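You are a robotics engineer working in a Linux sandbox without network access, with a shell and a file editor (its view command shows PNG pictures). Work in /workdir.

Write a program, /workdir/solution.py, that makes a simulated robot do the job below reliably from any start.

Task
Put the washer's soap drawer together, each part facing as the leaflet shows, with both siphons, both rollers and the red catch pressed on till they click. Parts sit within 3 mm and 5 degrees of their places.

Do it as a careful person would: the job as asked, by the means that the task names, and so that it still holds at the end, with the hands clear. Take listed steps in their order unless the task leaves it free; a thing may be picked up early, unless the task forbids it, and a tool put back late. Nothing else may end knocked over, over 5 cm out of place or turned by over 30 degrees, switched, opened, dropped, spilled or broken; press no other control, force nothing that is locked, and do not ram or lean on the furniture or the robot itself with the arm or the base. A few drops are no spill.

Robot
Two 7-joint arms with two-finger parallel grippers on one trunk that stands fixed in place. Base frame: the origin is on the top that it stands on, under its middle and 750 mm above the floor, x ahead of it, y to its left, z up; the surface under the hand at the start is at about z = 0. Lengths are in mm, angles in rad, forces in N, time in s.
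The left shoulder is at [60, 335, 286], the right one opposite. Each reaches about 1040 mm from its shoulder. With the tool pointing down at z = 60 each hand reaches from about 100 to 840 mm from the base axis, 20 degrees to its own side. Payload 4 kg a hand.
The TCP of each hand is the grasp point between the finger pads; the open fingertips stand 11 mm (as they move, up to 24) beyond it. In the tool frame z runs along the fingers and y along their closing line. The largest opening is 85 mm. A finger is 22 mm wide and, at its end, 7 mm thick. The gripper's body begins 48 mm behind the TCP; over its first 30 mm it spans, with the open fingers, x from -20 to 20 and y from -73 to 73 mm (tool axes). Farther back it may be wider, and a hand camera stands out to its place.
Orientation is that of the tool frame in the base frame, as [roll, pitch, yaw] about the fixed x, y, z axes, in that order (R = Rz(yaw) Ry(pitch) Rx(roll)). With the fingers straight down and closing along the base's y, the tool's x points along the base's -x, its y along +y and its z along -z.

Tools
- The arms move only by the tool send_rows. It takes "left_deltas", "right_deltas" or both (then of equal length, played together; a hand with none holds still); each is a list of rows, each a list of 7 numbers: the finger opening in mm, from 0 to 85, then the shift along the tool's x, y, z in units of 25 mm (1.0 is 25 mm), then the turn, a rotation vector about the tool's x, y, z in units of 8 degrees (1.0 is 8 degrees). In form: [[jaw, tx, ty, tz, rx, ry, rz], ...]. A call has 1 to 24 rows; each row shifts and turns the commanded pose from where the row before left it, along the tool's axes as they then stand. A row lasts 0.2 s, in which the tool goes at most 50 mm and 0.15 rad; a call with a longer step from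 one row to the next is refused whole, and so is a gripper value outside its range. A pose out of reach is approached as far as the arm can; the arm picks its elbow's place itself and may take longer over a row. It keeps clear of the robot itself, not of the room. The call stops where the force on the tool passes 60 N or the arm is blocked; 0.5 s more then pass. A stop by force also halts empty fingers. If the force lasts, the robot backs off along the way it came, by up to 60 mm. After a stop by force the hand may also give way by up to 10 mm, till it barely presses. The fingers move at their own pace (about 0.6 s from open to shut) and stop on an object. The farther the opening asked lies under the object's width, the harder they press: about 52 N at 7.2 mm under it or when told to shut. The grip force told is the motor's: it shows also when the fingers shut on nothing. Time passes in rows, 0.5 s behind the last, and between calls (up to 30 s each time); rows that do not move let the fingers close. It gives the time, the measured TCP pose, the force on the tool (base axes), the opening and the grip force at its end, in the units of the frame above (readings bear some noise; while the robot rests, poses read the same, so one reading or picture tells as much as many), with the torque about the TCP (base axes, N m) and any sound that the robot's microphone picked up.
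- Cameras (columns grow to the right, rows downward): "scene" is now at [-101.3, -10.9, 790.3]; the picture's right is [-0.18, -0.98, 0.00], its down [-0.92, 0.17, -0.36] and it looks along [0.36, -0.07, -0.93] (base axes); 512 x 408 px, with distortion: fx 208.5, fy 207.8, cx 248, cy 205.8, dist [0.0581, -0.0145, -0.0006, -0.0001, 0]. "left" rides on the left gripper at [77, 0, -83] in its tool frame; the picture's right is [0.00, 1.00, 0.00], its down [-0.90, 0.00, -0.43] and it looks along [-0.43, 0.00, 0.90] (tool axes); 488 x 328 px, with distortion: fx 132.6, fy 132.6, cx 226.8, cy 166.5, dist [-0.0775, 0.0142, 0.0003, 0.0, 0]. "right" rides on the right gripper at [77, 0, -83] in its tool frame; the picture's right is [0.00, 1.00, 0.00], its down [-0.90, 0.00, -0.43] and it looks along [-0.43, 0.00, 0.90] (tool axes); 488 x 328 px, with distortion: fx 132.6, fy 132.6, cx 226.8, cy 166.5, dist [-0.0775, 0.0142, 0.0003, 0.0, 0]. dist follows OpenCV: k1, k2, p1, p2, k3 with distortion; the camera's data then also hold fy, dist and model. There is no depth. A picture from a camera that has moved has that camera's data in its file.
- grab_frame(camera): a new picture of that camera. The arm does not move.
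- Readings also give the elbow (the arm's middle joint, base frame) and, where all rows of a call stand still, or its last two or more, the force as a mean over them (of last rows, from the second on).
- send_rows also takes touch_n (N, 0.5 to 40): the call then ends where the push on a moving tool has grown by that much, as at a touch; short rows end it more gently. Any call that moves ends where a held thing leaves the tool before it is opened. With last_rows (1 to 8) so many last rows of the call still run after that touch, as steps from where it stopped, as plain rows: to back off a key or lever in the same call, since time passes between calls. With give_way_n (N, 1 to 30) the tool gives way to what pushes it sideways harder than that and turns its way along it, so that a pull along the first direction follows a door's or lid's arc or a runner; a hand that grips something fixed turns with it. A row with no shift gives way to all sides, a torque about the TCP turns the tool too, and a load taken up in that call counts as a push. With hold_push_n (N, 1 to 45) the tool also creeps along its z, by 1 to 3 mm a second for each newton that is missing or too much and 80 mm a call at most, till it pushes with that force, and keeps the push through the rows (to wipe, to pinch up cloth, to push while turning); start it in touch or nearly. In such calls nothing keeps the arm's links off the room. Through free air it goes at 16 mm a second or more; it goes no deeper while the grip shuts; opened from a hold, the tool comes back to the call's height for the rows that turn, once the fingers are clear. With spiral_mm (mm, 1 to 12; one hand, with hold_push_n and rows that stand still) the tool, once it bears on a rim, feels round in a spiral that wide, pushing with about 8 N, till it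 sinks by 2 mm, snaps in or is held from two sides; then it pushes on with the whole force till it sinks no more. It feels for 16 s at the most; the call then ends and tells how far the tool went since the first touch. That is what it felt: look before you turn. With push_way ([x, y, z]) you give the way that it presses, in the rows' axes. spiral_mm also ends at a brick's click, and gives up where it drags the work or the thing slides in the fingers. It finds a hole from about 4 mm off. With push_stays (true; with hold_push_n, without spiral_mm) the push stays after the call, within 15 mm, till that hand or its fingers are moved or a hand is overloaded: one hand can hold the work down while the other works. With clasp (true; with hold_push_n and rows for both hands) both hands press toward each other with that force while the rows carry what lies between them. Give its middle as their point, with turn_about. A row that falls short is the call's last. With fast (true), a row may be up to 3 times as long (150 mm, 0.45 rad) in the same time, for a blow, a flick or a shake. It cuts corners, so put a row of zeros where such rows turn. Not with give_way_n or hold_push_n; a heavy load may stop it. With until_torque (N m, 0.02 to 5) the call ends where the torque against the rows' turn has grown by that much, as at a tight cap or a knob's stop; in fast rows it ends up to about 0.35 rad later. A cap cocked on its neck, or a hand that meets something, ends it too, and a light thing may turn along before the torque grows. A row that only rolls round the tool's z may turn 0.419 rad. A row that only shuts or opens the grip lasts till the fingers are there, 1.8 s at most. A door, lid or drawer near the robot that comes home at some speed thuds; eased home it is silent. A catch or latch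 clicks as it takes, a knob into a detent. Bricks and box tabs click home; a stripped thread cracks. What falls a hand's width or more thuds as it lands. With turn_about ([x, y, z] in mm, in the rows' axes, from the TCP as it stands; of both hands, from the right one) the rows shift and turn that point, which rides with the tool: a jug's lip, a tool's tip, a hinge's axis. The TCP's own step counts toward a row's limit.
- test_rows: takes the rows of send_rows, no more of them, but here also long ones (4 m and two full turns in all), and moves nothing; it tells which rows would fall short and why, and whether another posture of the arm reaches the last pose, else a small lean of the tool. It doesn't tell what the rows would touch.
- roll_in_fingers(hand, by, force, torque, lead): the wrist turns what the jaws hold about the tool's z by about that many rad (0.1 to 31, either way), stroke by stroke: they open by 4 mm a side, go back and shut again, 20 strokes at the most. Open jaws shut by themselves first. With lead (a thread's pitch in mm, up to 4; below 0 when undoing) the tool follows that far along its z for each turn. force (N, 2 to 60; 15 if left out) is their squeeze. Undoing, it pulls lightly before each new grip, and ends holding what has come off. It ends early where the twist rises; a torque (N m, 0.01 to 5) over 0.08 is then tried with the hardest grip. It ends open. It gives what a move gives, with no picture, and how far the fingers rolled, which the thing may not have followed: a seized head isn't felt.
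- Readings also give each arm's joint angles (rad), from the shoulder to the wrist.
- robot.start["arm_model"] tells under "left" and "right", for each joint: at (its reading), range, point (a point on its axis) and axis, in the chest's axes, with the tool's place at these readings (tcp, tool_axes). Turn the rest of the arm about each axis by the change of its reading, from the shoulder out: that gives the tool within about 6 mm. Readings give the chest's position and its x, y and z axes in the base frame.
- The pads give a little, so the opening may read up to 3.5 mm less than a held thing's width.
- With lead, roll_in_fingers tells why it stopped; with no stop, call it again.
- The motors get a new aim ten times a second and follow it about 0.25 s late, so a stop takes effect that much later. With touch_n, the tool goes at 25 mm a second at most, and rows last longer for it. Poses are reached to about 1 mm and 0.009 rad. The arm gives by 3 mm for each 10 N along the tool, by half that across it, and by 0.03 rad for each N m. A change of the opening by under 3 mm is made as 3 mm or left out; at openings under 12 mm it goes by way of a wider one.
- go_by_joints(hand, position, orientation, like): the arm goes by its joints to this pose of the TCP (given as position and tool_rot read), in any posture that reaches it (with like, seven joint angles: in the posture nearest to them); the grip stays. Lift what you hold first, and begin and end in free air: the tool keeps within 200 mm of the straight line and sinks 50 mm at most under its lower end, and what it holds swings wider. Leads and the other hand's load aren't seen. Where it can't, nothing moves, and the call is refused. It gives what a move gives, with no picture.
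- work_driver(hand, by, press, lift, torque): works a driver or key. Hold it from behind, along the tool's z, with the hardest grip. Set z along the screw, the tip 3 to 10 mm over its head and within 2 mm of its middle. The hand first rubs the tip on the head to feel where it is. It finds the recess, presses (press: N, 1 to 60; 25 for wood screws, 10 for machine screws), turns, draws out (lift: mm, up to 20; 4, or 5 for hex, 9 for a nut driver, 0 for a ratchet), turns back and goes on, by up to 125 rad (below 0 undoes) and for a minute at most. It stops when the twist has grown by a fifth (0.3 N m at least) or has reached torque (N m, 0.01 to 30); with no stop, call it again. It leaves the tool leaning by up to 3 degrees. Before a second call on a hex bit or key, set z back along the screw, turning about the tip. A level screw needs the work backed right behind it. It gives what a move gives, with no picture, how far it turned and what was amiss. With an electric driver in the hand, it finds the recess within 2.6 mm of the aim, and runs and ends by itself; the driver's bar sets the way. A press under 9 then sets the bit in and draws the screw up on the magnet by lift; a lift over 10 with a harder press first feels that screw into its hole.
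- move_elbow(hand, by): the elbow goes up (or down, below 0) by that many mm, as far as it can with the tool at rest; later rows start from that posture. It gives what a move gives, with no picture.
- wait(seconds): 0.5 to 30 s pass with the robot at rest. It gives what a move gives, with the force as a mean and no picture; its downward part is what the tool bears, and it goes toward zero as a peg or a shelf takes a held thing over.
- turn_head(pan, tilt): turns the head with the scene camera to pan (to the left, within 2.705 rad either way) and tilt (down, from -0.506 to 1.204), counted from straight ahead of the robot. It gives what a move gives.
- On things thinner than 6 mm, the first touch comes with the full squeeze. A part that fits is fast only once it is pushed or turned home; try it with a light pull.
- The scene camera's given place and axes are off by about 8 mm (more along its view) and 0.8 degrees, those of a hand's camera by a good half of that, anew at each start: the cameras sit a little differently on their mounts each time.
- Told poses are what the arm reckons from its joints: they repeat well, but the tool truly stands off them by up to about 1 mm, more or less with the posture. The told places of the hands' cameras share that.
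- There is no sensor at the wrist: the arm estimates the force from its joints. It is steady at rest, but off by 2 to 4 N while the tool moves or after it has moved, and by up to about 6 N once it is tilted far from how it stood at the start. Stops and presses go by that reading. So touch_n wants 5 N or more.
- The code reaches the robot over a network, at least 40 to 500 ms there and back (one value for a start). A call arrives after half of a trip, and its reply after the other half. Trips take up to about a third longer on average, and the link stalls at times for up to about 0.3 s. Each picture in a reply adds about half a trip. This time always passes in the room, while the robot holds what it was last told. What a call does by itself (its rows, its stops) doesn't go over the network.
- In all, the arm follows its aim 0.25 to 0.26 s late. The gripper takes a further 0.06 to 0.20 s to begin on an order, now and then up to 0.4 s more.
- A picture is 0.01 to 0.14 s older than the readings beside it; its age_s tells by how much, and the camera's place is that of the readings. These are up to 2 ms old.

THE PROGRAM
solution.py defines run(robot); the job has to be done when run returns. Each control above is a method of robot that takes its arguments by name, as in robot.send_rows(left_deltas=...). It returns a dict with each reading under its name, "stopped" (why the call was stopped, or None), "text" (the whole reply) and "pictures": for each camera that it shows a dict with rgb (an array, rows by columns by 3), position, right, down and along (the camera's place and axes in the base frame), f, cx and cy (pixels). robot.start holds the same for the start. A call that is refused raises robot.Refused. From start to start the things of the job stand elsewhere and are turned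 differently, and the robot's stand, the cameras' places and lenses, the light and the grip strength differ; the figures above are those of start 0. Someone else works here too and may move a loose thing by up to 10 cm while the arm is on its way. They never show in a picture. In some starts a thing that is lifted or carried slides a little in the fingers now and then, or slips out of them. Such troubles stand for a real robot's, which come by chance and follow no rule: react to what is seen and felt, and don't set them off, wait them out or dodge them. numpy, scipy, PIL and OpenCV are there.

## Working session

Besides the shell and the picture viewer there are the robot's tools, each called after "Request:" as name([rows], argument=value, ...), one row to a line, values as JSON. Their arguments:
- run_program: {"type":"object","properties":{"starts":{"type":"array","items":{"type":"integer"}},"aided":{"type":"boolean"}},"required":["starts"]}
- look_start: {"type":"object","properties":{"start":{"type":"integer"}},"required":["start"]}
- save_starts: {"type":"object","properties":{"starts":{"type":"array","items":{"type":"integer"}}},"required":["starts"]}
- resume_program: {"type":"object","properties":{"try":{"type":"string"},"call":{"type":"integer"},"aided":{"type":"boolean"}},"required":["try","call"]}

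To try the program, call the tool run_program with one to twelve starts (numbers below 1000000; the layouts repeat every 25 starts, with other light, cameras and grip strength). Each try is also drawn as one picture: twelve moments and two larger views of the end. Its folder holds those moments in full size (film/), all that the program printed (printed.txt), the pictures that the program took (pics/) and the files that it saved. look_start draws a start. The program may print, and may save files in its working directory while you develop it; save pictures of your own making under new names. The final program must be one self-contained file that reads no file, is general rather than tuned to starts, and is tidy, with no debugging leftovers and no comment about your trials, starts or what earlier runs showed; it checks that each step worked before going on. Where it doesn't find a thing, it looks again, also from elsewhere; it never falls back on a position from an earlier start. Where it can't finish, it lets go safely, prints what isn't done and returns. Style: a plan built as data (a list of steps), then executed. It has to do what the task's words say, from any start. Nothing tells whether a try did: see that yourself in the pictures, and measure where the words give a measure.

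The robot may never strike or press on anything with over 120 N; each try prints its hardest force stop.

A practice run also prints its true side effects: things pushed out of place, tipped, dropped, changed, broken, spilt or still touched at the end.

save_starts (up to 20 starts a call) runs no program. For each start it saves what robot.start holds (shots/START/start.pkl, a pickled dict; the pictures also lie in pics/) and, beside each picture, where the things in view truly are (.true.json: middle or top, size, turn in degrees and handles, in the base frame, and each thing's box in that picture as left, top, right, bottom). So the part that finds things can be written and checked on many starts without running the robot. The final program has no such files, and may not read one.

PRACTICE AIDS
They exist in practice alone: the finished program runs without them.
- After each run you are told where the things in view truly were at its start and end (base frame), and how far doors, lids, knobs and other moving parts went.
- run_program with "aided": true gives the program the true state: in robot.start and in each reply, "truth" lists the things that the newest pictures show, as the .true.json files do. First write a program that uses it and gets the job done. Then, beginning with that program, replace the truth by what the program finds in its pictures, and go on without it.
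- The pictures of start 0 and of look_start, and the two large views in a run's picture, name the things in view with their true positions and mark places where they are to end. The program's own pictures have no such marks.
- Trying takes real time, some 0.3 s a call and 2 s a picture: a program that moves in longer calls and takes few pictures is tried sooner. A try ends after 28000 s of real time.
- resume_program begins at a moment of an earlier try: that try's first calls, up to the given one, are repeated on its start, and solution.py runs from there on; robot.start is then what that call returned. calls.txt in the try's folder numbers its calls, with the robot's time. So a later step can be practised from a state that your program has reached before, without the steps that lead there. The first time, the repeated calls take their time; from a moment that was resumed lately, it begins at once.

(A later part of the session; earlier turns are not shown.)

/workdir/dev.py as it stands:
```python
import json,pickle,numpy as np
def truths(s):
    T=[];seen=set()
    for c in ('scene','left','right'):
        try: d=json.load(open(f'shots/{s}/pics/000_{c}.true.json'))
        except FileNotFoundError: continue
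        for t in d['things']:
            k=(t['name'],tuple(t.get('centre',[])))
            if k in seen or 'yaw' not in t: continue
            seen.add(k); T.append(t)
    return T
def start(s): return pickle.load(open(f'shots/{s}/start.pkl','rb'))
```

```bash
cd /workdir && cat s_arm.py s_bench.py
```

```text
# ---------------------------------------------------------------- one arm

LINK_BALLS = 8


class Trouble(Exception):
    """Something didn't go as planned."""


class Arm:
    """One arm's readings, moves and camera."""

    def __init__(self, robot, name, readings):
        self.robot, self.name, self.readings = robot, name, readings
        chest = frame(readings["chest position"], np.array(readings["chest axes"]).T)
        self.chain = Chain(readings["arm_model"][name], chest)
        self.shoulder = self.chain.forward(np.zeros(7))[1][0, 1]
        self.lens = Lens()
        self.aim, self.jaw = self.tool, 85.0
        self.clicked = False
        self.load = self.hold = self.grasp = None

    def read(self, key):
        return np.array(self.readings[f"{self.name}_{key}"], float)

    @property
    def tool(self):
        return frame(self.read("position"), Rotation.from_euler("xyz", self.read("tool_rot")).as_matrix())

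    @property
    def joints(self):
        return self.read("joint angles")

    @property
    def opening(self):
        return float(self.read("width"))

    def call(self, control, **arguments):
        reply = control(**arguments)
        self.readings.update(reply)
        for sound in re.findall(r"\b(snap|click|pop)\b", " ".join(re.findall("heard:.*", reply["text"]))):
            self.clicked = sound != "pop"
        return reply

    def send(self, rows, **options):
        reply = self.call(self.robot.send_rows, **{f"{self.name}_deltas": rows}, **options)
        if reply["stopped"] or "hold_push_n" in options:
            self.aim = self.tool
        return reply

    def still(self, count=1):
        return [[self.jaw, 0, 0, 0, 0, 0, 0]] * count

    def grip(self, opening):
        self.jaw = float(opening)
        return self.send(self.still())

    def glide(self, goal, pace=30.0, **options):
        """Moves the tool in a straight line, by at most `pace` mm a row; tells whether it was stopped."""
        off = apart(self.aim, self.tool)
        step = apart(self.aim @ nudge(off * (0.5 if np.linalg.norm(off[:3]) < 3 else 1)), goal)
        count = int(max(1, np.ceil(np.linalg.norm(step[:3]) / pace), np.ceil(np.linalg.norm(step[3:]) / 6)))
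        turn = Rotation.from_rotvec(np.outer(np.arange(count), step[3:] / count), degrees=True)
        rows = [[self.jaw, *map(float, shift / 25), *map(float, step[3:] / count / 8)]
                for shift in turn.inv().apply(step[:3] / count)]
        self.aim = goal
        if any(self.send(rows[first:first + 24], **options)["stopped"] for first in range(0, count, 24)):
            return True
        if np.abs(apart(self.tool, goal)).max() > 7:
            self.aim = self.tool
            raise Trouble(f"the {self.name} arm fell short")
        return False

    def settle(self, goal, within=0.45):
        """Goes to a pose nearby, and trims it by the readings."""
        for _ in range(3):
            miss = apart(self.tool, goal)
            if np.abs(miss[:3]).max() < within and np.abs(miss[3:]).max() < 0.7 * within:
                break
            self.glide(goal)

    def bear_down(self, force, **options):
        """Pushes straight down with that force for a moment, and then eases off where it has got to."""
        down = (-self.tool[2, :3]).tolist()
        self.send(self.still(8), hold_push_n=float(force), push_way=down, **options)
        if force > 12:
            self.send(self.still(6), hold_push_n=7.0, push_way=down)
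        with contextlib.suppress(self.robot.Refused):
            self.go(self.tool, self.joints)

    def go(self, goal, joints):
        reply = self.call(self.robot.go_by_joints, hand=self.name, position=goal[:3, 3].tolist(),
                          orientation=Rotation.from_matrix(goal[:3, :3]).as_euler("xyz").tolist(), like=joints.tolist())
        self.aim = self.tool
        return reply

    def swing(self, joints):
        """Goes to a posture joint by joint, in halves where the robot won't do it in one."""
        try:
            reply = self.go(self.chain.forward(joints)[0][0], joints)
        except self.robot.Refused as refusal:
            if np.abs(joints - self.joints).max() < 0.5:
                raise Trouble(f"the {self.name} arm can't get there ({refusal})") from None
            self.swing((self.joints + joints) / 2)
            self.swing(joints)
        else:
            if reply["stopped"]:
                raise Trouble(reply["stopped"])

    def held(self):
        """The shape and pose of what the hand holds, as a list."""
        return [(self.load.shape, self.tool @ inv(self.grasp))] if self.load else []

    def balls(self, joints, opening=None):
        """Centres (for each posture) and radii of balls that enclose the arm's links, then its hand.

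        The hand is taken as it is, with its load, or else empty at the given opening.
        """
        tools, corners, _ = self.chain.forward(joints)
        share = np.array([0.25, 0.5, 0.75, 1])[:, None]
        centres = [corners[:, None, a] * (1 - share) + corners[:, None, b] * share for a, b in ((1, 3), (3, 5))]
        half = (self.opening if opening is None else opening) / 2
        pairs = [(0, half + 2, 11, 13), (0, half + 12, -22, 22), (0, 41 + half / 4, -62, 25), (73, 25, -93, 38)]
        hand = [(x, side * y, z, radius) for side in (1, -1) for x, y, z, radius in pairs]
        hand += [(0, 0, z, 46) for z in (-110, -175, -240, -310)]
        if self.load and opening is None:
            points = carry(inv(self.grasp), self.load.shape.points)
            hand += [(*point, 6) for point in points[::max(1, len(points) // 30)]]
        hand = np.array(hand)
        centres.append(hand[:, :3] @ tools[:, :3, :3].transpose(0, 2, 1) + tools[:, None, :3, 3])
        return np.concatenate(centres, 1), np.r_[np.full(LINK_BALLS, 52), hand[:, 3]]


# ---------------------------------------------------------------- keeping clear

def clearance(shape, pose, others):
    """The least distance between a shape and others, up to 30 mm."""
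    least = min(30.0, carry(pose, shape.points)[:, 2].min())
    for other, place in others:
        step = inv(place) @ pose
        for a, b, into in ((shape, other, step), (other, shape, inv(step))):
            points = carry(into, a.points)
            near = ((points > b.points.min(0) - least) & (points < b.points.max(0) + least)).all(1)
            least = min(least, b.gap(points[near]).min(initial=least))
            if least <= 0:
                return least
    return least


def hand_clearance(tool, opening, others):
    return min(clearance(hand_shape(round(opening)), tool, others), clearance(CAMERA_HOUSING, tool, others))


# ---------------------------------------------------------------- the bench: what stands where, and ways between

CARRY_HEIGHT = 185
TILTS = (0, 10, -10, 20, -20, 30, -30)
DETOUR, HOPELESS = 9, 99


class Bench:
    """The arms and the things on the table, with the means to move among them."""

    def __init__(self, robot):
        readings = dict(robot.start)
        self.arms = [Arm(robot, name, readings) for name in HANDS]
        self.body = Thing("drawer body", "grey", BODY, BODIES)
        self.leaflet = Thing("leaflet", "paper", LEAFLET, LEAFLETS)
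        self.trays = [Thing("tray", "tray", TRAY, TRAYS) for _ in range(2)]
        self.parts = {step: Thing(step.name, step.colour, step.shape, step.kind) for step in PLAN}
        self.seated = []

    def other(self, arm):
        return self.arms[arm is self.arms[0]]

    def seat(self, step):
        return self.body.pose @ frame(step.seat)

    def note(self, thing, pose):
        """Notes where a thing is; seated parts go with the body."""
        thing.pose = pose
        for step in self.seated if thing is self.body else ():
            self.parts[step].pose = None if pose is None else self.seat(step)

    def lose(self, thing):
        if thing.pose is not None:
            thing.last = thing.pose[:3, 3] * (1, 1, 0)
        self.note(thing, None)

    def standing(self, *left_out):
        """Shapes and poses of the known things that no hand holds."""
        left_out = [*left_out, *(arm.load for arm in self.arms)]
        things = [self.body, self.leaflet, *self.trays, *self.parts.values()]
        return [(thing.shape, thing.pose) for thing in things if thing.pose is not None and thing not in left_out]

    def room(self, arm, joints, rival=None, things=True, opening=None):
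        """For each posture, how far the arm keeps from the room, the things and the rival arm's balls."""
        centres, radii = arm.balls(joints, opening)
        gaps = [centres[..., 2], TRUNK.gap(centres), ARM_BASES.gap(centres) + 999 * (np.arange(len(radii)) < LINK_BALLS)]
        if self.leaflet.pose is not None:
            foot = self.leaflet.pose @ inv(LEAFLET_LEAN)
            gaps += [WALL_BEHIND_LEAFLET - carry(inv(foot), centres)[..., 1],
                     LEAFLET.gap(carry(inv(self.leaflet.pose), centres))]
        if things:
            gaps += [shape.gap(carry(inv(pose), centres)) for shape, pose in self.standing(self.leaflet)]
        else:
            gaps = gaps[1:]
        if rival is not None:
            gaps.append((np.linalg.norm(centres[..., None, :] - rival[0], axis=-1) - rival[1]).min(-1) - 15)
        return np.nan_to_num((np.min(gaps, 0) - radii).min(1), nan=-999)

    def strain(self, arm, tools, opening=None):
        """Postures for tool poses, and how awkward each is for the arm."""
        joints = arm.chain.inverse(tools)
        slack = np.min([arm.chain.slack(joints), np.abs(joints[:, 5]) - 0.15, joints[:, 3] - 0.35], 0)
        room = self.room(arm, joints, things=False, opening=opening)
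        cost = (np.maximum(0, 0.3 - slack) / 0.15) ** 2 + (np.maximum(0, 50 - room) / 18) ** 2
        return joints, np.where((slack > 0.04) & (room > 3), cost, HOPELESS)

    def shaft_strain(self, arm, tools, opening):
        """How awkward it is to go straight down from the carrying height to each tool pose."""
        low, cost = self.strain(arm, tools, opening)
        high, high_cost = self.strain(arm, np.array([overhead(tool) for tool in tools]), opening)
        return np.where(np.abs(high - low).max(1) < 1.0, np.maximum(cost, high_cost), HOPELESS)

    def route(self, arm, goal, rival):
        """Postures that lead clear of everything to the goal posture, or None."""
        start = arm.joints
        margin = min(15, self.room(arm, [start, goal], rival).min() - 3)

        def clear(*postures):
            legs = [np.linspace(a, b, 3 + int(np.abs(b - a).max() * 12)) for a, b in zip(postures, postures[1:])]
            return self.room(arm, np.concatenate(legs), rival).min() >= margin

        if clear(start, goal):
            return [goal]
        for reach, height in ((300, 260), (220, 340), (170, 420)):
            tucked = [tucked_posture(arm, joints[0], reach, height, joints[6]) for joints in (start, goal)]
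            for way in ([(tucked[0] + tucked[1]) / 2], tucked[:1], tucked[1:], tucked):
                if clear(start, *way, goal):
                    return [*way, goal]
        return None

    def make_way(self, arm, postures):
        """Parks the other arm, if it is in the way of this arm's postures."""
        idle = self.other(arm)
        centres, radii = arm.balls(postures)
        swept = centres.reshape(-1, 3), np.tile(radii, len(centres))
        if rival_gap(idle, idle.joints, swept)[0] > 45:
            return
        outward = np.sign(idle.shoulder[1] * idle.chain.axes[0, 2])
        berths = np.array([tucked_posture(idle, outward * np.radians(angle), 200, 340, roll)
                           for angle in range(-15, 136, 15) for roll in (idle.joints[6], 0)])
        merit = np.minimum(self.room(idle, berths, swept), 70) - 2 * np.abs(berths - idle.joints).max(1)
        for berth in berths[np.argsort(-merit)[:6]]:
            way = self.route(idle, berth, balls_now(arm))
            if way:
                for joints in way:
                    idle.swing(joints)
                return
        raise Trouble(f"the {idle.name} arm can't make way")

    def travel(self, arm, tool, then=()):
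        """Brings the tool to a pose in free air; `then` are poses that it will go on to."""
        postures = arm.chain.inverse([tool, *then])
        if np.isnan(postures[0]).any():
            raise Trouble(f"out of the {arm.name} arm's reach")
        way = self.route(arm, postures[0], None)
        if way:
            corners = [arm.joints, *way]
            swept = [np.linspace(a, b, 6) for a, b in zip(corners, corners[1:])]
            self.make_way(arm, np.concatenate([*swept, postures[~np.isnan(postures).any(1)]]))
            way = self.route(arm, postures[0], balls_now(self.other(arm)))
        if not way:
            raise Trouble(f"no clear way for the {arm.name} arm")
        for joints in way:
            arm.swing(joints)

    def best_stance(self, arm, kind, pose, grasp, width, others):
        """The cheapest tool pose that holds a part at `pose` with this grasp: (cost, tool pose)."""
        tools = np.array([pose @ turned("z", turn) @ grasp for turn in kind.alike])
        costs = self.shaft_strain(arm, tools, width + 8)
        best = HOPELESS, None
        for k in np.argsort(costs):
            if costs[k] >= best[0]:
                break
            gap = min(hand_clearance(tools[k], opening, others) for opening in (width, width + 9))
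            cost = costs[k] + max(0, 6 - gap) ** 2 / 12 + HOPELESS * (gap < 0.7)
            if cost < best[0]:
                best = cost, tools[k]
        return best

    def stances(self, part, kind, pose):
        """For each arm and grasp that suits the part at this pose: (cost, tool pose)."""
        others, found = self.standing(part), {}
        for arm, hold, tilt in itertools.product(self.arms, kind.holds, TILTS):
            cost, tool = self.best_stance(arm, kind, pose, hold.grasp(tilt), hold.width, others)
            if cost < HOPELESS:
                found[arm, hold, tilt] = cost + hold.cost / 2 + (tilt / 14) ** 2, tool
        return found

    def free_spots(self, part):
        """Upright poses on the bare table, between the robot and the things, where the part has room."""
        corners = [carry(pose, shape.points) for shape, pose in self.standing(part)]
        corners = np.concatenate([*corners, ARM_BASES.points])
        hull = cv2.convexHull(corners[corners[:, 2] < 10, :2].astype(np.float32))
        outline = part.shape.points[::max(1, len(part.shape.points) // 40)]
        spots = np.array([flat(x, y, 0, yaw) for x in range(100, 600, 35) for y in range(-600, 600, 35)
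                          for yaw in range(0, 360, 30) if cv2.pointPolygonTest(hull, (x, y), True) > 40])
        for shape, pose in [*self.standing(part), (TRUNK, frame()), (ARM_BASES, frame())]:
            local = inv(pose) @ spots
            points = outline @ local[:, :3, :3].transpose(0, 2, 1) + local[:, None, :3, 3]
            beyond = np.maximum(shape.points.min(0) - points, points - shape.points.max(0))
            spots = spots[(shape.gap(points) if shape is ARM_BASES else beyond[..., :2].max(-1)).min(1) > 22]
        return spots

    def best_carry(self, step):
        """How to take a part: the arm, its hold, its tool's pose, and where to set it down first (None: nowhere)."""
        part, kind = self.parts[step], step.kind
        taking, putting = self.stances(part, kind, part.pose), self.stances(part, kind, self.seat(step))
        ways = [(taking[key][0] + putting[key][0], key, None) for key in taking if key in putting]
        if min((way[0] for way in ways), default=HOPELESS) > DETOUR and taking and putting:
            ways += self.detours(part, kind, taking, putting)
        if not ways:
            raise Trouble(f"no hand can bring the {part.name} to its seat")
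        _, key, spot = min(ways, key=lambda way: way[0])
        return key[0], key[1], taking[key][1], spot

    def detours(self, part, kind, taking, putting):
        """Ways that change the grasp on a free spot of the table: (cost, first grasp, spot)."""
        spots, others = self.free_spots(part), self.standing(part)
        legs = []
        for stances in (taking, putting):
            keys = sorted(stances, key=lambda key: stances[key][0])[:4]
            costs = np.array([stances[arm, hold, tilt][0] + self.shaft_strain(arm, spots @ hold.grasp(tilt), hold.width + 8)
                              for arm, hold, tilt in keys])
            legs.append((costs.min(0), [keys[k] for k in costs.argmin(0)]))
        totals = legs[0][0] + legs[1][0]
        for k in np.argsort(totals)[:60]:
            if totals[k] < HOPELESS and all(hand_clearance(spots[k] @ hold.grasp(tilt), hold.width + 14, others) > 1.5
                                            for _, hold, tilt in (keys[k] for _, keys in legs)):
                return [(DETOUR + totals[k], legs[0][1][k], spots[k])]
        return []


def overhead(tool):
    return raised(tool, max(0, CARRY_HEIGHT - tool[2, 3]))


def balls_now(arm):
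    centres, radii = arm.balls(arm.joints)
    return centres[0], radii


def rival_gap(arm, joints, rival):
    centres, radii = arm.balls(joints)
    return (np.linalg.norm(centres[:, :, None] - rival[0], axis=-1) - rival[1] - radii[:, None]).min((1, 2))


def tucked_posture(arm, swing, reach, height, roll):
    """The posture with the tool pointing down near its own shoulder, for given first and last joints."""
    joints = arm.chain.inverse(flat(arm.shoulder[0] + reach, arm.shoulder[1], height, 180) @ POINTING_DOWN)[0]
    joints[[0, 6]] = swing, roll
    return joints
```

```bash
cd /workdir && cat s_find.py s_job.py dbg.py
```

```text
# ---------------------------------------------------------------- finding things

SIDES = ((-120, 200, 0), (0, 200, 0), (120, 200, 0))
CALIBRATION_SIDES = ((-120, 200, 0), (-40, 150, 50), (40, 220, -70), (120, 150, 0))
SWEEP = [np.array([x, y, 0.0]) for x, y in ((330, 0), (330, 300), (330, -300), (330, -560), (330, 540),
                                            (560, 330), (560, -400))]


class Missing(Exception):
    """A thing can't be found anywhere on the table."""


def look(bench, arm, picture=None):
    """The view of a hand's camera from where it is."""
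    picture = picture or arm.robot.grab_frame(camera=arm.name)["pictures"][arm.name]
    own, other = list(zip(*balls_now(arm))), list(zip(*balls_now(bench.other(arm))))
    limbs = [(centre, radius + 8) for centre, radius in own[:LINK_BALLS] + other]
    return View(picture, arm.lens, arm.tool, arm.opening, limbs)


def camera_poses(arm, target, turn, height, aside):
    """Tool poses, the best first, that show the target from one side; turn 0 looks away from the shoulder."""
    outward = np.degrees(np.arctan2(*(target - arm.shoulder)[1::-1]))
    return np.array([flat(*target[:2], height + more, outward + 180 + turn + extra) @ POINTING_DOWN
                     @ frame((0.25 * (height + more + 60) - 77, -aside, 0))
                     for more in (0, 70) for extra in (0, 20, -20, 45, -45)])


def look_round(bench, target, sides=SIDES, arm=None):
    """Views of a place from several sides, each given as (turn, height, shift aside)."""
    def costs(arm):
        return [bench.strain(arm, tools)[1] + np.arange(len(tools)) / 2
                for tools in (camera_poses(arm, target, *side) for side in sides)]

    arm = arm or min(bench.arms, key=lambda arm: np.min(costs(arm), 1).sum() + 30 * bool(arm.load)
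                     + np.linalg.norm(target - arm.shoulder) / 100)
    views = []
    for side, cost in zip(sides, costs(arm)):
        if cost.min() < HOPELESS:
            with contextlib.suppress(Trouble):
                bench.travel(arm, camera_poses(arm, target, *side)[cost.argmin()])
                views.append(look(bench, arm))
    return views


def in_front(bench, thing):
    """What may hide the thing from a camera."""
    return [*bench.standing(thing, *bench.trays), *(held for arm in bench.arms if arm.load is not thing for held in arm.held())]


def maps_for(bench, thing, views):
    """Each view with its evidence for the thing, blank on what is known to be something else."""
    others = [other for other in in_front(bench, thing) if other[0] is not BODY or thing.colour in ("grey", "slate", "paper")]
    if thing.kind is TRAYS:
        others += [(tray.shape, tray.pose) for tray in bench.trays if tray is not thing and tray.pose is not None]
    return [(view, *view.evidence(thing.colour, others)) for view in views]


def levelled(bench, thing, pose):
    """The nearest pose in which the thing can rest."""
    kind, middle = thing.kind, frame(carry(pose, thing.shape.middle))
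    if kind.lean < 1:
        up = max((pose[:3, :3] @ rest[2, :3] for rest in kind.rests), key=lambda up: up[2])
        pose = middle @ frame(turn=Rotation.align_vectors(UP, up)[0].as_matrix()) @ inv(middle) @ pose
    foot = carry(pose, thing.shape.points)[:, 2].min()
    low, high = kind.heights
    if high == FLOOR and all(tray.pose is not None for tray in bench.trays):
        places = [carry(inv(tray.pose), middle[:3, 3]) for tray in bench.trays]
        low = high = FLOOR * any(TRAY.gap(place * (1, 1, 0)) < 1 for place in places)
    return raised(pose, np.clip(foot, low, high) - foot)


def refine(bench, thing, pose, views, windows):
    """Fits a resting thing to the pictures, from a pose near its own."""
    kind, pose = thing.kind, levelled(bench, thing, pose)
    spread = np.array([20, 20, 0.05 + np.ptp(kind.heights) ** 2 / 32, kind.lean, kind.lean, 20])
    if not all(view.lens.mount.any() for view in views):
        spread = np.maximum(spread, MOUNT_SPREAD)
    middle = frame(carry(pose, thing.shape.middle))
    pose, support = fit(thing.shape, pose, views, spread, windows, in_front(bench, thing), middle)
    return levelled(bench, thing, pose), support


def convincing(thing, pose, support, maps):
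    """Whether a fitted pose is borne out well enough; large things go by their edges alone."""
    colour, lined, shown = (share[0] for share in agreement(thing.shape, pose[None], maps))
    if thing.kind in (BODIES, LEAFLETS):
        exact = thing.kind is BODIES and all(view.lens.mount.any() for view, *_ in maps)
        return support > (0.65 if exact else 0.35) and lined > 0.25 * shown > 0.03
    return shown > 0.15 and (support > 0.5 and colour > 0.3 * shown or support > 0.85 and colour > -0.1 * shown)


def locate(bench, thing, views):
    """Searches the views for a thing, and notes its pose if they show it."""
    kind, shape = thing.kind, thing.shape
    maps, ground = maps_for(bench, thing, views), TABLE
    if bench.leaflet.pose is not None and thing is not bench.leaflet:
        x, y, _ = carry(LEAFLET_LEAN @ inv(bench.leaflet.pose), ground).T
        ground = ground[y < np.where(np.abs(x) < 210, 0, WALL_BEHIND_LEAFLET)]
    poses = list(search(shape, maps, kind.rests, kind.heights, ground, kind.yaws))
    if len(kind.alike) == 1 and kind.yaws == (0, 360):
        middles = [frame(carry(pose, shape.middle)) for pose in poses[:2]]
        poses += [middle @ turned("z", 180) @ inv(middle) @ pose for middle, pose in zip(middles, poses)]
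    fits = [refine(bench, thing, pose, views, WIDE[1:]) for pose in poses]
    merits = merit(shape, np.array([pose for pose, _ in fits]), maps) + [support for _, support in fits]
    pose, support = fits[merits.argmax()]
    if convincing(thing, pose, support, maps):
        bench.note(thing, pose)


def confirm(bench, thing, views):
    """Refines a thing's pose from views that show it; loses it if it isn't there. Tells whether it still is."""
    pose, support = max((refine(bench, thing, thing.pose, views, windows) for windows in (NARROW, WIDE)), key=lambda fit: fit[1])
    if convincing(thing, pose, support, maps_for(bench, thing, views)):
        bench.note(thing, pose)
    else:
        bench.lose(thing)
    return thing.pose is not None


def take_stock(bench, views):
    """Checks the loose things that the views should show, and searches for those that aren't known."""
    loose = [part for step, part in bench.parts.items() if step not in bench.seated]
    loose = [part for part in loose if all(arm.load is not part for arm in bench.arms)]
    things = [bench.body]
    if all(arm.lens.mount.any() for arm in bench.arms):
        things += [*bench.trays, *sorted(loose, key=lambda part: -part.shape.radius)]
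    for thing in things:
        if thing.pose is not None:
            points = carry(thing.pose, thing.shape.points)
            near = [view for view in views if np.linalg.norm(points.mean(0) - view.pose[:3, 3]) < 420]
            if sum(view.shows(points, in_front(bench, thing)).mean() for view in near) > 1.2:
                confirm(bench, thing, views)
    for thing in things:
        if thing.pose is None:
            locate(bench, thing, views)


def seek(bench, thing):
    """Looks for a thing where it last was, and then all over the table."""
    places = SWEEP if thing.last is None else [thing.last, *sorted(SWEEP, key=lambda place: np.linalg.norm(place - thing.last))]
    for place in places:
        if thing.pose is not None:
            return
        views = look_round(bench, place)
        if views:
            take_stock(bench, views)
    if thing.pose is None:
        raise Missing(f"the {thing.name} is nowhere to be seen")


def calibrate(bench, arm):
    """Learns how a hand's camera sits and sees, from views of the drawer body; gives those views."""
    for _ in range(3):
        seek(bench, bench.body)
        views = look_round(bench, bench.body.pose[:3, 3], CALIBRATION_SIDES, arm)
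        if len(views) > 1:
            pose, support = fit(BODY, bench.body.pose, views, STANDING, WIDEST, calibrate=True)
            if support > 0.78:
                bench.note(bench.body, levelled(bench, bench.body, pose))
                arm.lens.learn_table(views, bench.standing())
                return views
        arm.lens.mount = np.zeros(6)
        bench.lose(bench.body)
    raise Trouble(f"the {arm.name} camera doesn't make out the drawer body")


def survey(bench, start):
    """Gets to know the table and the cameras."""
    views = [look(bench, arm, start["pictures"].get(arm.name)) for arm in bench.arms]
    for arm, view in zip(bench.arms, views):
        arm.lens.learn_table([view], [])
    for thing in (bench.body, bench.leaflet):
        locate(bench, thing, views)
    if bench.body.pose is None or bench.leaflet.pose is None:
        for arm in bench.arms:
            views += look_round(bench, np.array([230, arm.shoulder[1] / 3, 0]), ((0, 310, 0),), arm)
        for thing in (bench.body, bench.leaflet):
            locate(bench, thing, views)
    views += [view for arm in bench.arms for view in calibrate(bench, arm)]
    for thing in (bench.leaflet, *bench.trays):
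        locate(bench, thing, views)
    close = [view for tray in bench.trays if tray.pose is not None for view in look_round(bench, tray.pose[:3, 3])]
    take_stock(bench, close + views[-8::2])


# ---------------------------------------------------------------- handling the parts

LOOK_HEIGHT = 135
ATTEMPTS = 4


def backed(tool, distance):
    """The tool's pose drawn upward, square to its closing line."""
    return frame(distance * unit(UP - tool[2, 1] * tool[:3, 1])) @ tool


def rise(arm):
    """Draws the hand out of whatever it is in, and up to the carrying height."""
    if arm.tool[2, 3] < CARRY_HEIGHT - 10:
        arm.glide(backed(arm.tool, 20), 8)
        arm.glide(overhead(arm.tool))


def check_load(bench, arm):
    """Makes sure that the part is still between the fingers."""
    if not -2.6 < arm.opening - arm.hold.width < 1.3:
        part, width = arm.load, arm.hold.width
        part.pose, arm.load = arm.tool @ inv(arm.grasp), None
        bench.lose(part)
        arm.grip(width + 9)
        raise Trouble(f"the {part.name} isn't in the fingers")


def check_grasp(bench, arm, view):
    """Sees whether the part has slid down between the pads, and notes how it now sits."""
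    shape, pose = arm.held()[0]
    fits = [fit(shape, raised(pose, -slide), [view], np.array([0.5, 0.5, 3, 0.01, 0.01, 0.01]), WIDE[3:], bench.standing(),
                frame(pose[:3, 3])) for slide in (0, 5)]
    seen, support = max(fits, key=lambda fit: fit[1])
    if support > 0.7 and pose[2, 3] - seen[2, 3] > 2.5:
        arm.grasp = inv(raised(pose, seen[2, 3] - pose[2, 3])) @ arm.tool
    return seen, support


def take(bench, step):
    """Picks a part up; gives the arm, and the spot where it has to be set down for another grasp, if any."""
    part = bench.parts[step]
    arm, hold, tool, spot = bench.best_carry(step)
    grasp, planned = inv(part.pose) @ tool, part.pose
    above = raised(tool, max(LOOK_HEIGHT - tool[2, 3], hold.depth + 25))
    asides = []
    for side in (1, -1):
        options = np.array([frame(side * shift * unit(tool[:3, 1] * (1, 1, 0))) @ above for shift in (75, 40, 15)])
        asides.append(options[(bench.strain(arm, options)[1] + (0, 4, 12)).argmin()])
    bench.travel(arm, asides[0], [asides[1], tool])
    views = [look(bench, arm)]
    arm.jaw = min(85, hold.width + 14)
    arm.glide(asides[1], 40)
    views.append(look(bench, arm))
    if not confirm(bench, part, views):
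        raise Trouble(f"the {part.name} has moved")
    if np.abs(apart(planned, part.pose)[:5]).max() > 9:
        raise Trouble(f"the {part.name} lies otherwise than it seemed")
    arm.jaw = hold.width + 9
    arm.glide(above, 40)
    if arm.glide(backed(part.pose @ grasp, hold.depth + 6), touch_n=10):
        raise Trouble(f"something is in the way above the {part.name}")
    if not confirm(bench, part, [*views, look(bench, arm)]):
        raise Trouble(f"the {part.name} has moved")
    tool = part.pose @ grasp
    if arm.glide(tool, 10, touch_n=8) and np.linalg.norm(apart(arm.tool, tool)[:3]) > 2.5:
        bench.lose(part)
        raise Trouble(f"the fingers don't get round the {part.name}")
    arm.settle(tool, 0.7)
    arm.grip(0)
    arm.load, arm.hold, arm.grasp = part, hold, grasp @ nudge(apart(tool, arm.tool) * (1, 0, 1, 0, 1, 0))
    check_load(bench, arm)
    rise(arm)
    check_load(bench, arm)
    return arm, spot


def let_go(arm, pose):
    """Opens the fingers round a part that now rests at the pose."""
    arm.grip(arm.hold.width + 9)
    arm.load.pose, arm.load = pose, None


def set_down(bench, arm, spot):
    tool = spot @ arm.grasp
    bench.travel(arm, overhead(tool), [tool])
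    check_load(bench, arm)
    arm.glide(raised(tool, 15), touch_n=10)
    arm.glide(raised(tool, -4), 5, touch_n=6)
    let_go(arm, spot)
    rise(arm)


def cornered(step, outward, height, lean):
    """A shift in the drawer's frame that dips a plate's leading corner and moves it toward its two walls."""
    sx, sy, _ = np.sign(step.corner)
    corner = np.add(step.seat, step.corner)
    return frame(corner + (sx * outward, sy * outward, height)) @ nudge(lean * np.array([0, 0, 0, -4 * sy, 7 * sx, 0])) @ frame(-corner)


def insert(bench, step, arm):
    """Brings the held part down into its seat, and lets go only once it is there."""
    kind = step.kind
    _, tool = bench.best_stance(arm, kind, bench.seat(step), arm.grasp, arm.hold.width, bench.standing())
    if tool is None:
        raise Trouble(f"the {arm.name} hand can't bring the {step.name} to its seat", "regrasp")
    in_body = inv(bench.body.pose) @ tool @ inv(arm.grasp)

    def seated(shift=frame()):
        return bench.body.pose @ shift @ in_body @ arm.grasp

    def height():
        return arm.tool[2, 3] - seated()[2, 3]

    bench.travel(arm, overhead(tool), [tool])
    for goal in (kind.entry + 12, kind.entry + 3):
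        check_load(bench, arm)
        view = look(bench, arm)
        if not confirm(bench, bench.body, [view]):
            raise Trouble("the drawer body has moved")
        check_grasp(bench, arm, view)
        above = cornered(step, -2.5, goal, 1) if step.corner else frame(goal * UP)
        if arm.glide(seated(above), touch_n=10):
            raise Trouble(f"something is in the way of the {step.name}")
    arm.settle(seated(above))
    arm.clicked = False
    way = [frame(-3 * UP)]
    if step.corner:
        way = [cornered(step, *stage) for stage in ((-2.5, 4.5, 1), (2.5, 4.5, 1), (2, 2, 0.4), (1.5, -3, 0))]
    any(arm.glide(seated(shift), 5, touch_n=7) for shift in way)
    if height() > 2.8 and not step.corner:
        arm.bear_down(10, spiral_mm=2.5)
    check_load(bench, arm)
    if height() > 2.8:
        raise Trouble(f"the {step.name} doesn't go in")
    if kind.clicks:
        arm.bear_down(min(40, 0.8 * arm.read("grip_force")))
    let_go(arm, bench.seat(step))
    bench.seated.append(step)
    arm.glide(raised(arm.tool, 30), 10)
    views = [look(bench, arm)]
    if kind.clicks and not arm.clicked:
        press(bench, step, arm)
    rise(arm)
    check_seat(bench, step, [*views, look(bench, arm)])


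def check_seat(bench, step, views):
    confirm(bench, bench.body, views)


def press(bench, step, arm):
    """Presses a part home with the shut fingertips."""
    top = carry(bench.seat(step), step.shape.points[:, 2].max() * UP)
    edge = np.array([11 * np.clip(-arm.tool[2, 0] / 0.08, -1, 1), 0, tip_reach(0)])
    tool = frame(top - arm.tool[:3, :3] @ edge, arm.tool[:3, :3])
    arm.grip(0)
    arm.glide(raised(tool, 6))
    arm.glide(raised(tool, -3), 5, touch_n=7)
    arm.bear_down(45)
    arm.glide(raised(arm.tool, 30), 10)


def carry_out(bench, step):
    """Gets one part into its seat, starting afresh from where things stand whenever something goes wrong."""
    part = bench.parts[step]
    for _ in range(ATTEMPTS):
        try:
            seek(bench, bench.body)
            arm, spot = next((arm for arm in bench.arms if arm.load), None), None
            if arm is None:
                seek(bench, part)
                arm, spot = take(bench, step)
            if spot is None:
                insert(bench, step, arm)
                return True
            set_down(bench, arm, spot)
        except Trouble as trouble:
            print(f"{step.name}: {trouble.args[0]}")
            for arm in bench.arms:
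                rise(arm)
            if step in bench.seated:
                return True
        except Missing as missing:
            print(missing)
            break
    for arm in bench.arms:
        if arm.load:
            spots = bench.free_spots(arm.load)
            set_down(bench, arm, spots[bench.shaft_strain(arm, spots @ arm.grasp, arm.opening).argmin()])
    return False


def run(robot):
    bench = Bench(robot)
    survey(bench, robot.start)
    undone = [step.name for step in PLAN if not carry_out(bench, step)]
    print("not done: " + ", ".join(undone) if undone else "done")


import pickle, time, traceback
np.set_printoptions(suppress=True, precision=2, linewidth=200)
OFF={'soap drawer body':(0,4,30),'release catch':(0,-8,15),'drawer front panel':(0,-10.5,37),'glide roller':(0,0,7),'siphon':(0,0,20),'cover':(0,0,10),'gate':(0,0,37.5)}
NM={'left roller':'glide roller','right roller':'glide roller','front panel':'drawer front panel','drawer body':'soap drawer body','leaflet':'soap drawer leaflet'}
def tp(t):
    if 'leaflet' in t['name']: return flat(*t['centre'][:2],0,t['yaw'])@frame((0,-96.5,0))@LEAFLET_LEAN
    o=[v for k,v in OFF.items() if k in t['name']]
    o=o[0] if o else (0,0,t['centre'][2])
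    return flat(*t['centre'],t['yaw'])@frame(-np.array(o,float))
def P(p): return np.r_[p[:3,3],yaw_of(p),lean_of(p)].round(1)
G=dict(n=0,calls=0,truth={},t=0,bench=None,ids=[]); LOG=open('log.txt','w')
def log(*a): print(f"[{G['t']:.0f} c{G['calls']}]",*a,file=LOG,flush=True)
_print=print
def print(*a,**k):
    _print(*a,**k)
    if 'file' not in k: log('PRINT',*a)
def watch(r,arm=None):
    for t in r.get('truth') or []:
        if 'tilt' not in t or 'centre' not in t: continue
        n=t['name']; c=np.array(t['centre'])
        if n=='glide roller':
            two=[u for u in r['truth'] if u['name']==n]
            if len(two)==2: n+=str([id(u) for u in two].index(id(t)))
            else:
                ks=[k for k in G['truth'] if k.startswith(n)]
                n=min(ks,key=lambda k:np.linalg.norm(G['truth'][k]['centre']-c)) if ks else n+'0'
        old=G['truth'].get(n); G['truth'][n]=t
        held=[a for a in G['bench'].arms if a.load and NM.get(a.load.name,a.load.name)==t['name'] and np.linalg.norm(c-a.tool[:3,3])<90]
        if not held and old and 'roller' not in n and (np.abs(old['centre']-c).max()>7 or abs(old['tilt']-t['tilt'])>4) and not any(s.name==n or NM.get(s.name)==n for s in G['bench'].seated):
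            log('  ~~MOVED',n,old['centre'],old['yaw'],old['tilt'],'->',t['centre'],t['yaw'],t['tilt'],t['foot_top_z'])
def err(thing,pose):
    n=NM.get(thing.name,thing.name); ts=[t for k,t in G['truth'].items() if n in k]
    if not ts or pose is None: return ''
    t=min(ts,key=lambda t:np.linalg.norm(tp(t)[:3,3]-pose[:3,3])); e=apart(tp(t),pose)
    sym={1:360,2:180}.get(len(thing.kind.alike),1e-3); e[5]=(yaw_of(pose)-t['yaw']+sym/2)%sym-sym/2
    mid=np.linalg.norm(carry(pose,thing.shape.middle)-t['centre'])
    return f"err {e.round(1)} tilt {t['tilt']}"+(' <<<<' if thing.kind not in (LEAFLETS,) and (np.linalg.norm(e[:3])>5 if t['tilt']<2 else mid>6 and thing.kind not in(CATCHES,PANELS)) else '')
_look=look
def look(bench,arm,picture=None):
    G['bench']=bench; truth=arm.robot.start.get('truth')
    if picture is None:
        r=arm.robot.grab_frame(camera=arm.name); picture=r['pictures'][arm.name]; truth=r.get('truth'); G['calls']+=1
    watch({'truth':truth}); v=_look(bench,arm,picture); v.n=G['n']
    pickle.dump(dict(picture=picture,hand=arm.name,tool=arm.tool,opening=arm.opening,mount=arm.lens.mount.copy(),table=arm.lens.table,limbs=v.limbs,truth=truth,t=G['t'],load=arm.load and arm.load.name,grasp=arm.grasp,
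        known={t.name+str(i):t.pose for i,t in enumerate([bench.body,bench.leaflet,*bench.trays,*bench.parts.values()])}),open(f"snap_{G['n']:03d}.pkl",'wb')); G['n']+=1
    return v
_call=Arm.call
def call(self,control,**a):
    G['calls']+=1
    try: r=_call(self,control,**a)
    except Exception as e: log('  REFUSED',repr(e)[:200]); raise
    G['t']=r['time_s']
    ex=[l[:160] for l in r['text'].split('\n') if l and not l.startswith(('left_','right_','chest','head p','time','right joints','left joints','stops so'))]
    ex=[l.replace('the force on the tool changed by as much as was asked','TOUCH') for l in ex]
    opt={k:v for k,v in a.items() if 'deltas' not in k and k not in('hand','position','orientation','like','push_way')}
    log(f"   {self.name[0]}{'J' if 'like' in a else ''} {opt or ''} at {self.read('position')} F {self.read('contact_force')} w {self.opening} g {self.read('grip_force')} {ex or ''}")
    return r
Arm.call=call
_conv=convincing
def convincing(thing,pose,support,maps):
    ok=_conv(thing,pose,support,maps); c,l,s=(x[0] for x in agreement(thing.shape,pose[None],maps))
    who=traceback.extract_stack()[-2].name
    log(f"{who} {thing.name} {'ok' if ok else 'NO'} v{[m[0].n for m in maps][-3:]} sup {support:.2f} col {c/max(s,.01):.2f} lin {l/max(s,.01):.2f} shown {s:.2f} {P(pose)} {err(thing,pose)}")
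    return ok
_cg=check_grasp
def check_grasp(bench,arm,view):
    before=arm.grasp; r=_cg(bench,arm,view); pose,sup=r if r else (arm.held()[0][1],0)
    n=NM.get(arm.load.name,arm.load.name); ts=[t for k,t in G['truth'].items() if n in k]; tr=''
    pin=frame(carry(inv(before),np.array(arm.hold.pinch)))
    if ts:
        t=min(ts,key=lambda t:np.linalg.norm(t['centre']-arm.tool[:3,3])); o=[v for k,v in OFF.items() if k in t['name']][0]
        tr=f"true {(carry(inv(arm.tool),np.array(t['centre']))-carry(inv(before),np.array(o,float))).round(1)} tilt {t['tilt']}"
    log(f"grasp {arm.load.name} v{view.n} sup {sup:.2f} {(inv(pin)@inv(arm.tool)@pose@before@pin)[:3,3].round(1)} {apart(np.eye(4),inv(arm.tool)@pose@before)[4]:.1f} {tr}")
    return r
def wrap(name,after=None):
    f=globals()[name]
    def g(*a,**k):
        log('>>',name,*[x.name for x in a if hasattr(x,'name')]); r=f(*a,**k)
        if after: after(r,*a)
        return r
    globals()[name]=g
wrap('calibrate',lambda r,b,arm: log('calib',arm.name,len(r),arm.lens.mount,arm.lens.table,err(b.body,b.body.pose)))
wrap('take',lambda r,b,st: log('took',r[0].name,r[0].hold,'tilt',round(180-lean_of(r[0].grasp)),'detour',r[1] is not None))
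for n_ in ('insert','set_down','press','look_round','check_seat'): wrap(n_)
_run=run
def run(robot):
    t0=time.time()
    try: _run(robot)
    except Exception: log(traceback.format_exc()); print(traceback.format_exc()[-700:])
    b=G['bench']; arm=b.arms[0]
    for a in b.arms: look(b,a)
    T=G['truth']
    if T:
        body=tp(T['soap drawer body']); bad=[]
        for st in PLAN:
            ts=[t for k,t in T.items() if NM.get(st.name,st.name) in k]
            es=[np.r_[apart(body@frame(st.seat),tp(t)),t['tilt']] for t in ts]; e=min(es,key=lambda e:np.linalg.norm(e[:3])); log('FINAL',st.name,e.round(1))
            if np.linalg.norm(e[:3])>2.9 or e[6]>4 or (st.kind.clicks and abs(e[2])>.4): bad.append(st.name)
        print('TRUTH BAD' if bad else 'TRUTH OK',bad)
    print(f"sim {G['t']:.0f}s real {time.time()-t0:.0f}s")
```

```bash
cd /workdir; cat ov.py fk.py sm.py; ls runs | tail -50; du -sh runs; df -h . | tail -1
```

```text
exec(''.join(open(f).read() for f in ('s_kin.py','s_shape.py','s_see.py','s_parts.py','s_arm.py','s_bench.py','s_find.py','s_job.py')))
import tools,glob,pickle,json,time
np.set_printoptions(suppress=True,precision=2,linewidth=170)
OFF={'soap drawer body':(0,4,30),'release catch':(0,-8,15),'drawer front panel':(0,-10.5,37),'glide roller':(0,0,7),'siphon':(0,0,20),'cover':(0,0,10),'gate':(0,0,37.5)}
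NM={'left roller':'glide roller','right roller':'glide roller','front panel':'drawer front panel','drawer body':'soap drawer body','leaflet':'soap drawer leaflet'}
def tp(t):
    if 'leaflet' in t['name']: return flat(*t['centre'][:2],0,t['yaw'])@frame((0,-96.5,0))@LEAFLET_LEAN
    o=[v for k,v in OFF.items() if k in t['name']]
    o=o[0] if o else (0,0,t['centre'][2])
    return flat(*t['centre'],t['yaw'])@frame(-np.array(o,float))
def P(p): return np.r_[p[:3,3],yaw_of(p),lean_of(p)]
def snap(run,i,mount=None,lens=None):
    d=pickle.load(open(f'runs/{run}/snap_{i:03d}.pkl','rb')); L=lens or Lens()
    if lens is None: L.mount=d['mount'] if mount is None else mount; L.table=d.get('table',L.table)
    v=View(d['picture'],L,d['tool'],d['opening'],d.get('limbs',[])); v.d=d; return v
def draw(v,items=(),s=2,crop=None,txt='',gain=1,raw=()):
    im=cv2.resize(np.clip(v.rgb[:,:,::-1]*gain,0,255).astype(np.uint8),None,fx=s,fy=s,interpolation=cv2.INTER_CUBIC)
    pts=[v.trace(sh,p)[1] for sh,p in items]
    for sh,p in raw:
        c=carry(inv(v.pose)@p,sh.points); pts.append(v.pixels(c[c[:,2]>15]))
    for q in pts:
        for x,y in (q+.5)*s-.5: cv2.circle(im,(int(round(x)),int(round(y))),0 if s<3 else 1,(0,255,0),-1)
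    if crop: im=im[crop[1]*s:crop[3]*s,crop[0]*s:crop[2]*s].copy()
    cv2.putText(im,txt,(5,20),0,.6,(0,255,255),2); return im
def around(v,p,r=45):
    x,y=v.project(np.asarray(p,float)); x=int(np.clip(x,r,488-r)); y=int(np.clip(y,r,328-r)); return (x-r,y-r,x+r,y+r)
from ov import *
import dev
class FakeRobot:
    class Refused(Exception): pass
    def __init__(s,start): s.start=start
def bench_at(run,i):
    s=int(run.split('start')[1]); b=Bench(FakeRobot(dev.start(s%25))); v=snap(run,i)
    for t,p in zip([b.body,b.leaflet,*b.trays,*b.parts.values()],v.d['known'].values()): t.pose=p
    return b,v
"""sm.py RUN... : per insert one token line; plus all oddities"""
import sys,re,glob
for pat in sys.argv[1:]:
  for d in sorted(glob.glob(f'runs/{pat}*')):
    try: L=open(d+'/log.txt').read().split('\n')
    except FileNotFoundError: continue
    ins=[];odd=[];last=None
    for l in L:
        if '>> insert' in l: ins.append(''.join(w[0] for w in l.split('insert ')[1].split()[:2])+':')
        if 'spiral' in l and ins:
            m=re.search(r'touch: \[(.*?)\]',l); ins[-1]+='S('+(m.group(1).replace(' ','') if m else '')+')'
        if '>> press' in l: ins[-1]+='P'
        if 'heard' in l and ins: ins[-1]+='*' if 'snap' in l else '!'
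        if ('PRINT' in l and 'sim ' not in l and 'PRINT done' not in l and 'TRUTH OK' not in l) or '~~' in l or ' NO ' in l or ('<<<<' in l and ' c0]' not in l) or 'REFUSED' in l or ('stopped' in l and 'TOUCH' not in l and 'sank' not in l) or ('heard' in l and 'snap' not in l):
            k=re.sub(r'[-\d. ]+',' ',l)
            if k not in [o[0] for o in odd]: odd.append([k,l,1])
            else: [o for o in odd if o[0]==k][0][2]+=1
    print(d[5:],' '.join(ins))
    for k,l,n in odd[:12]: print('    ',re.sub(r'\s+',' ',l)[:215],f'x{n}' if n>1 else '')
002_start1
004_start0
005_start20
006_start0
007_start1
008_start1
008_start24
009_start1
010_start16
011_start16
012_start16
013_start0
013_start1
013_start18
013_start3
013_start4
013_start5
013_start6
013_start8
014_start0
014_start13
014_start2
014_start21
015_start0
016_start0
017_start0
018_start0
018_start13
018_start2
018_start21
019_start10
019_start11
019_start12
019_start14
019_start15
019_start17
019_start19
019_start2
019_start21
019_start22
019_start7
019_start9
020_start19
1.7G	runs
/dev/vda        252G  3.2G   79G   4% /
```

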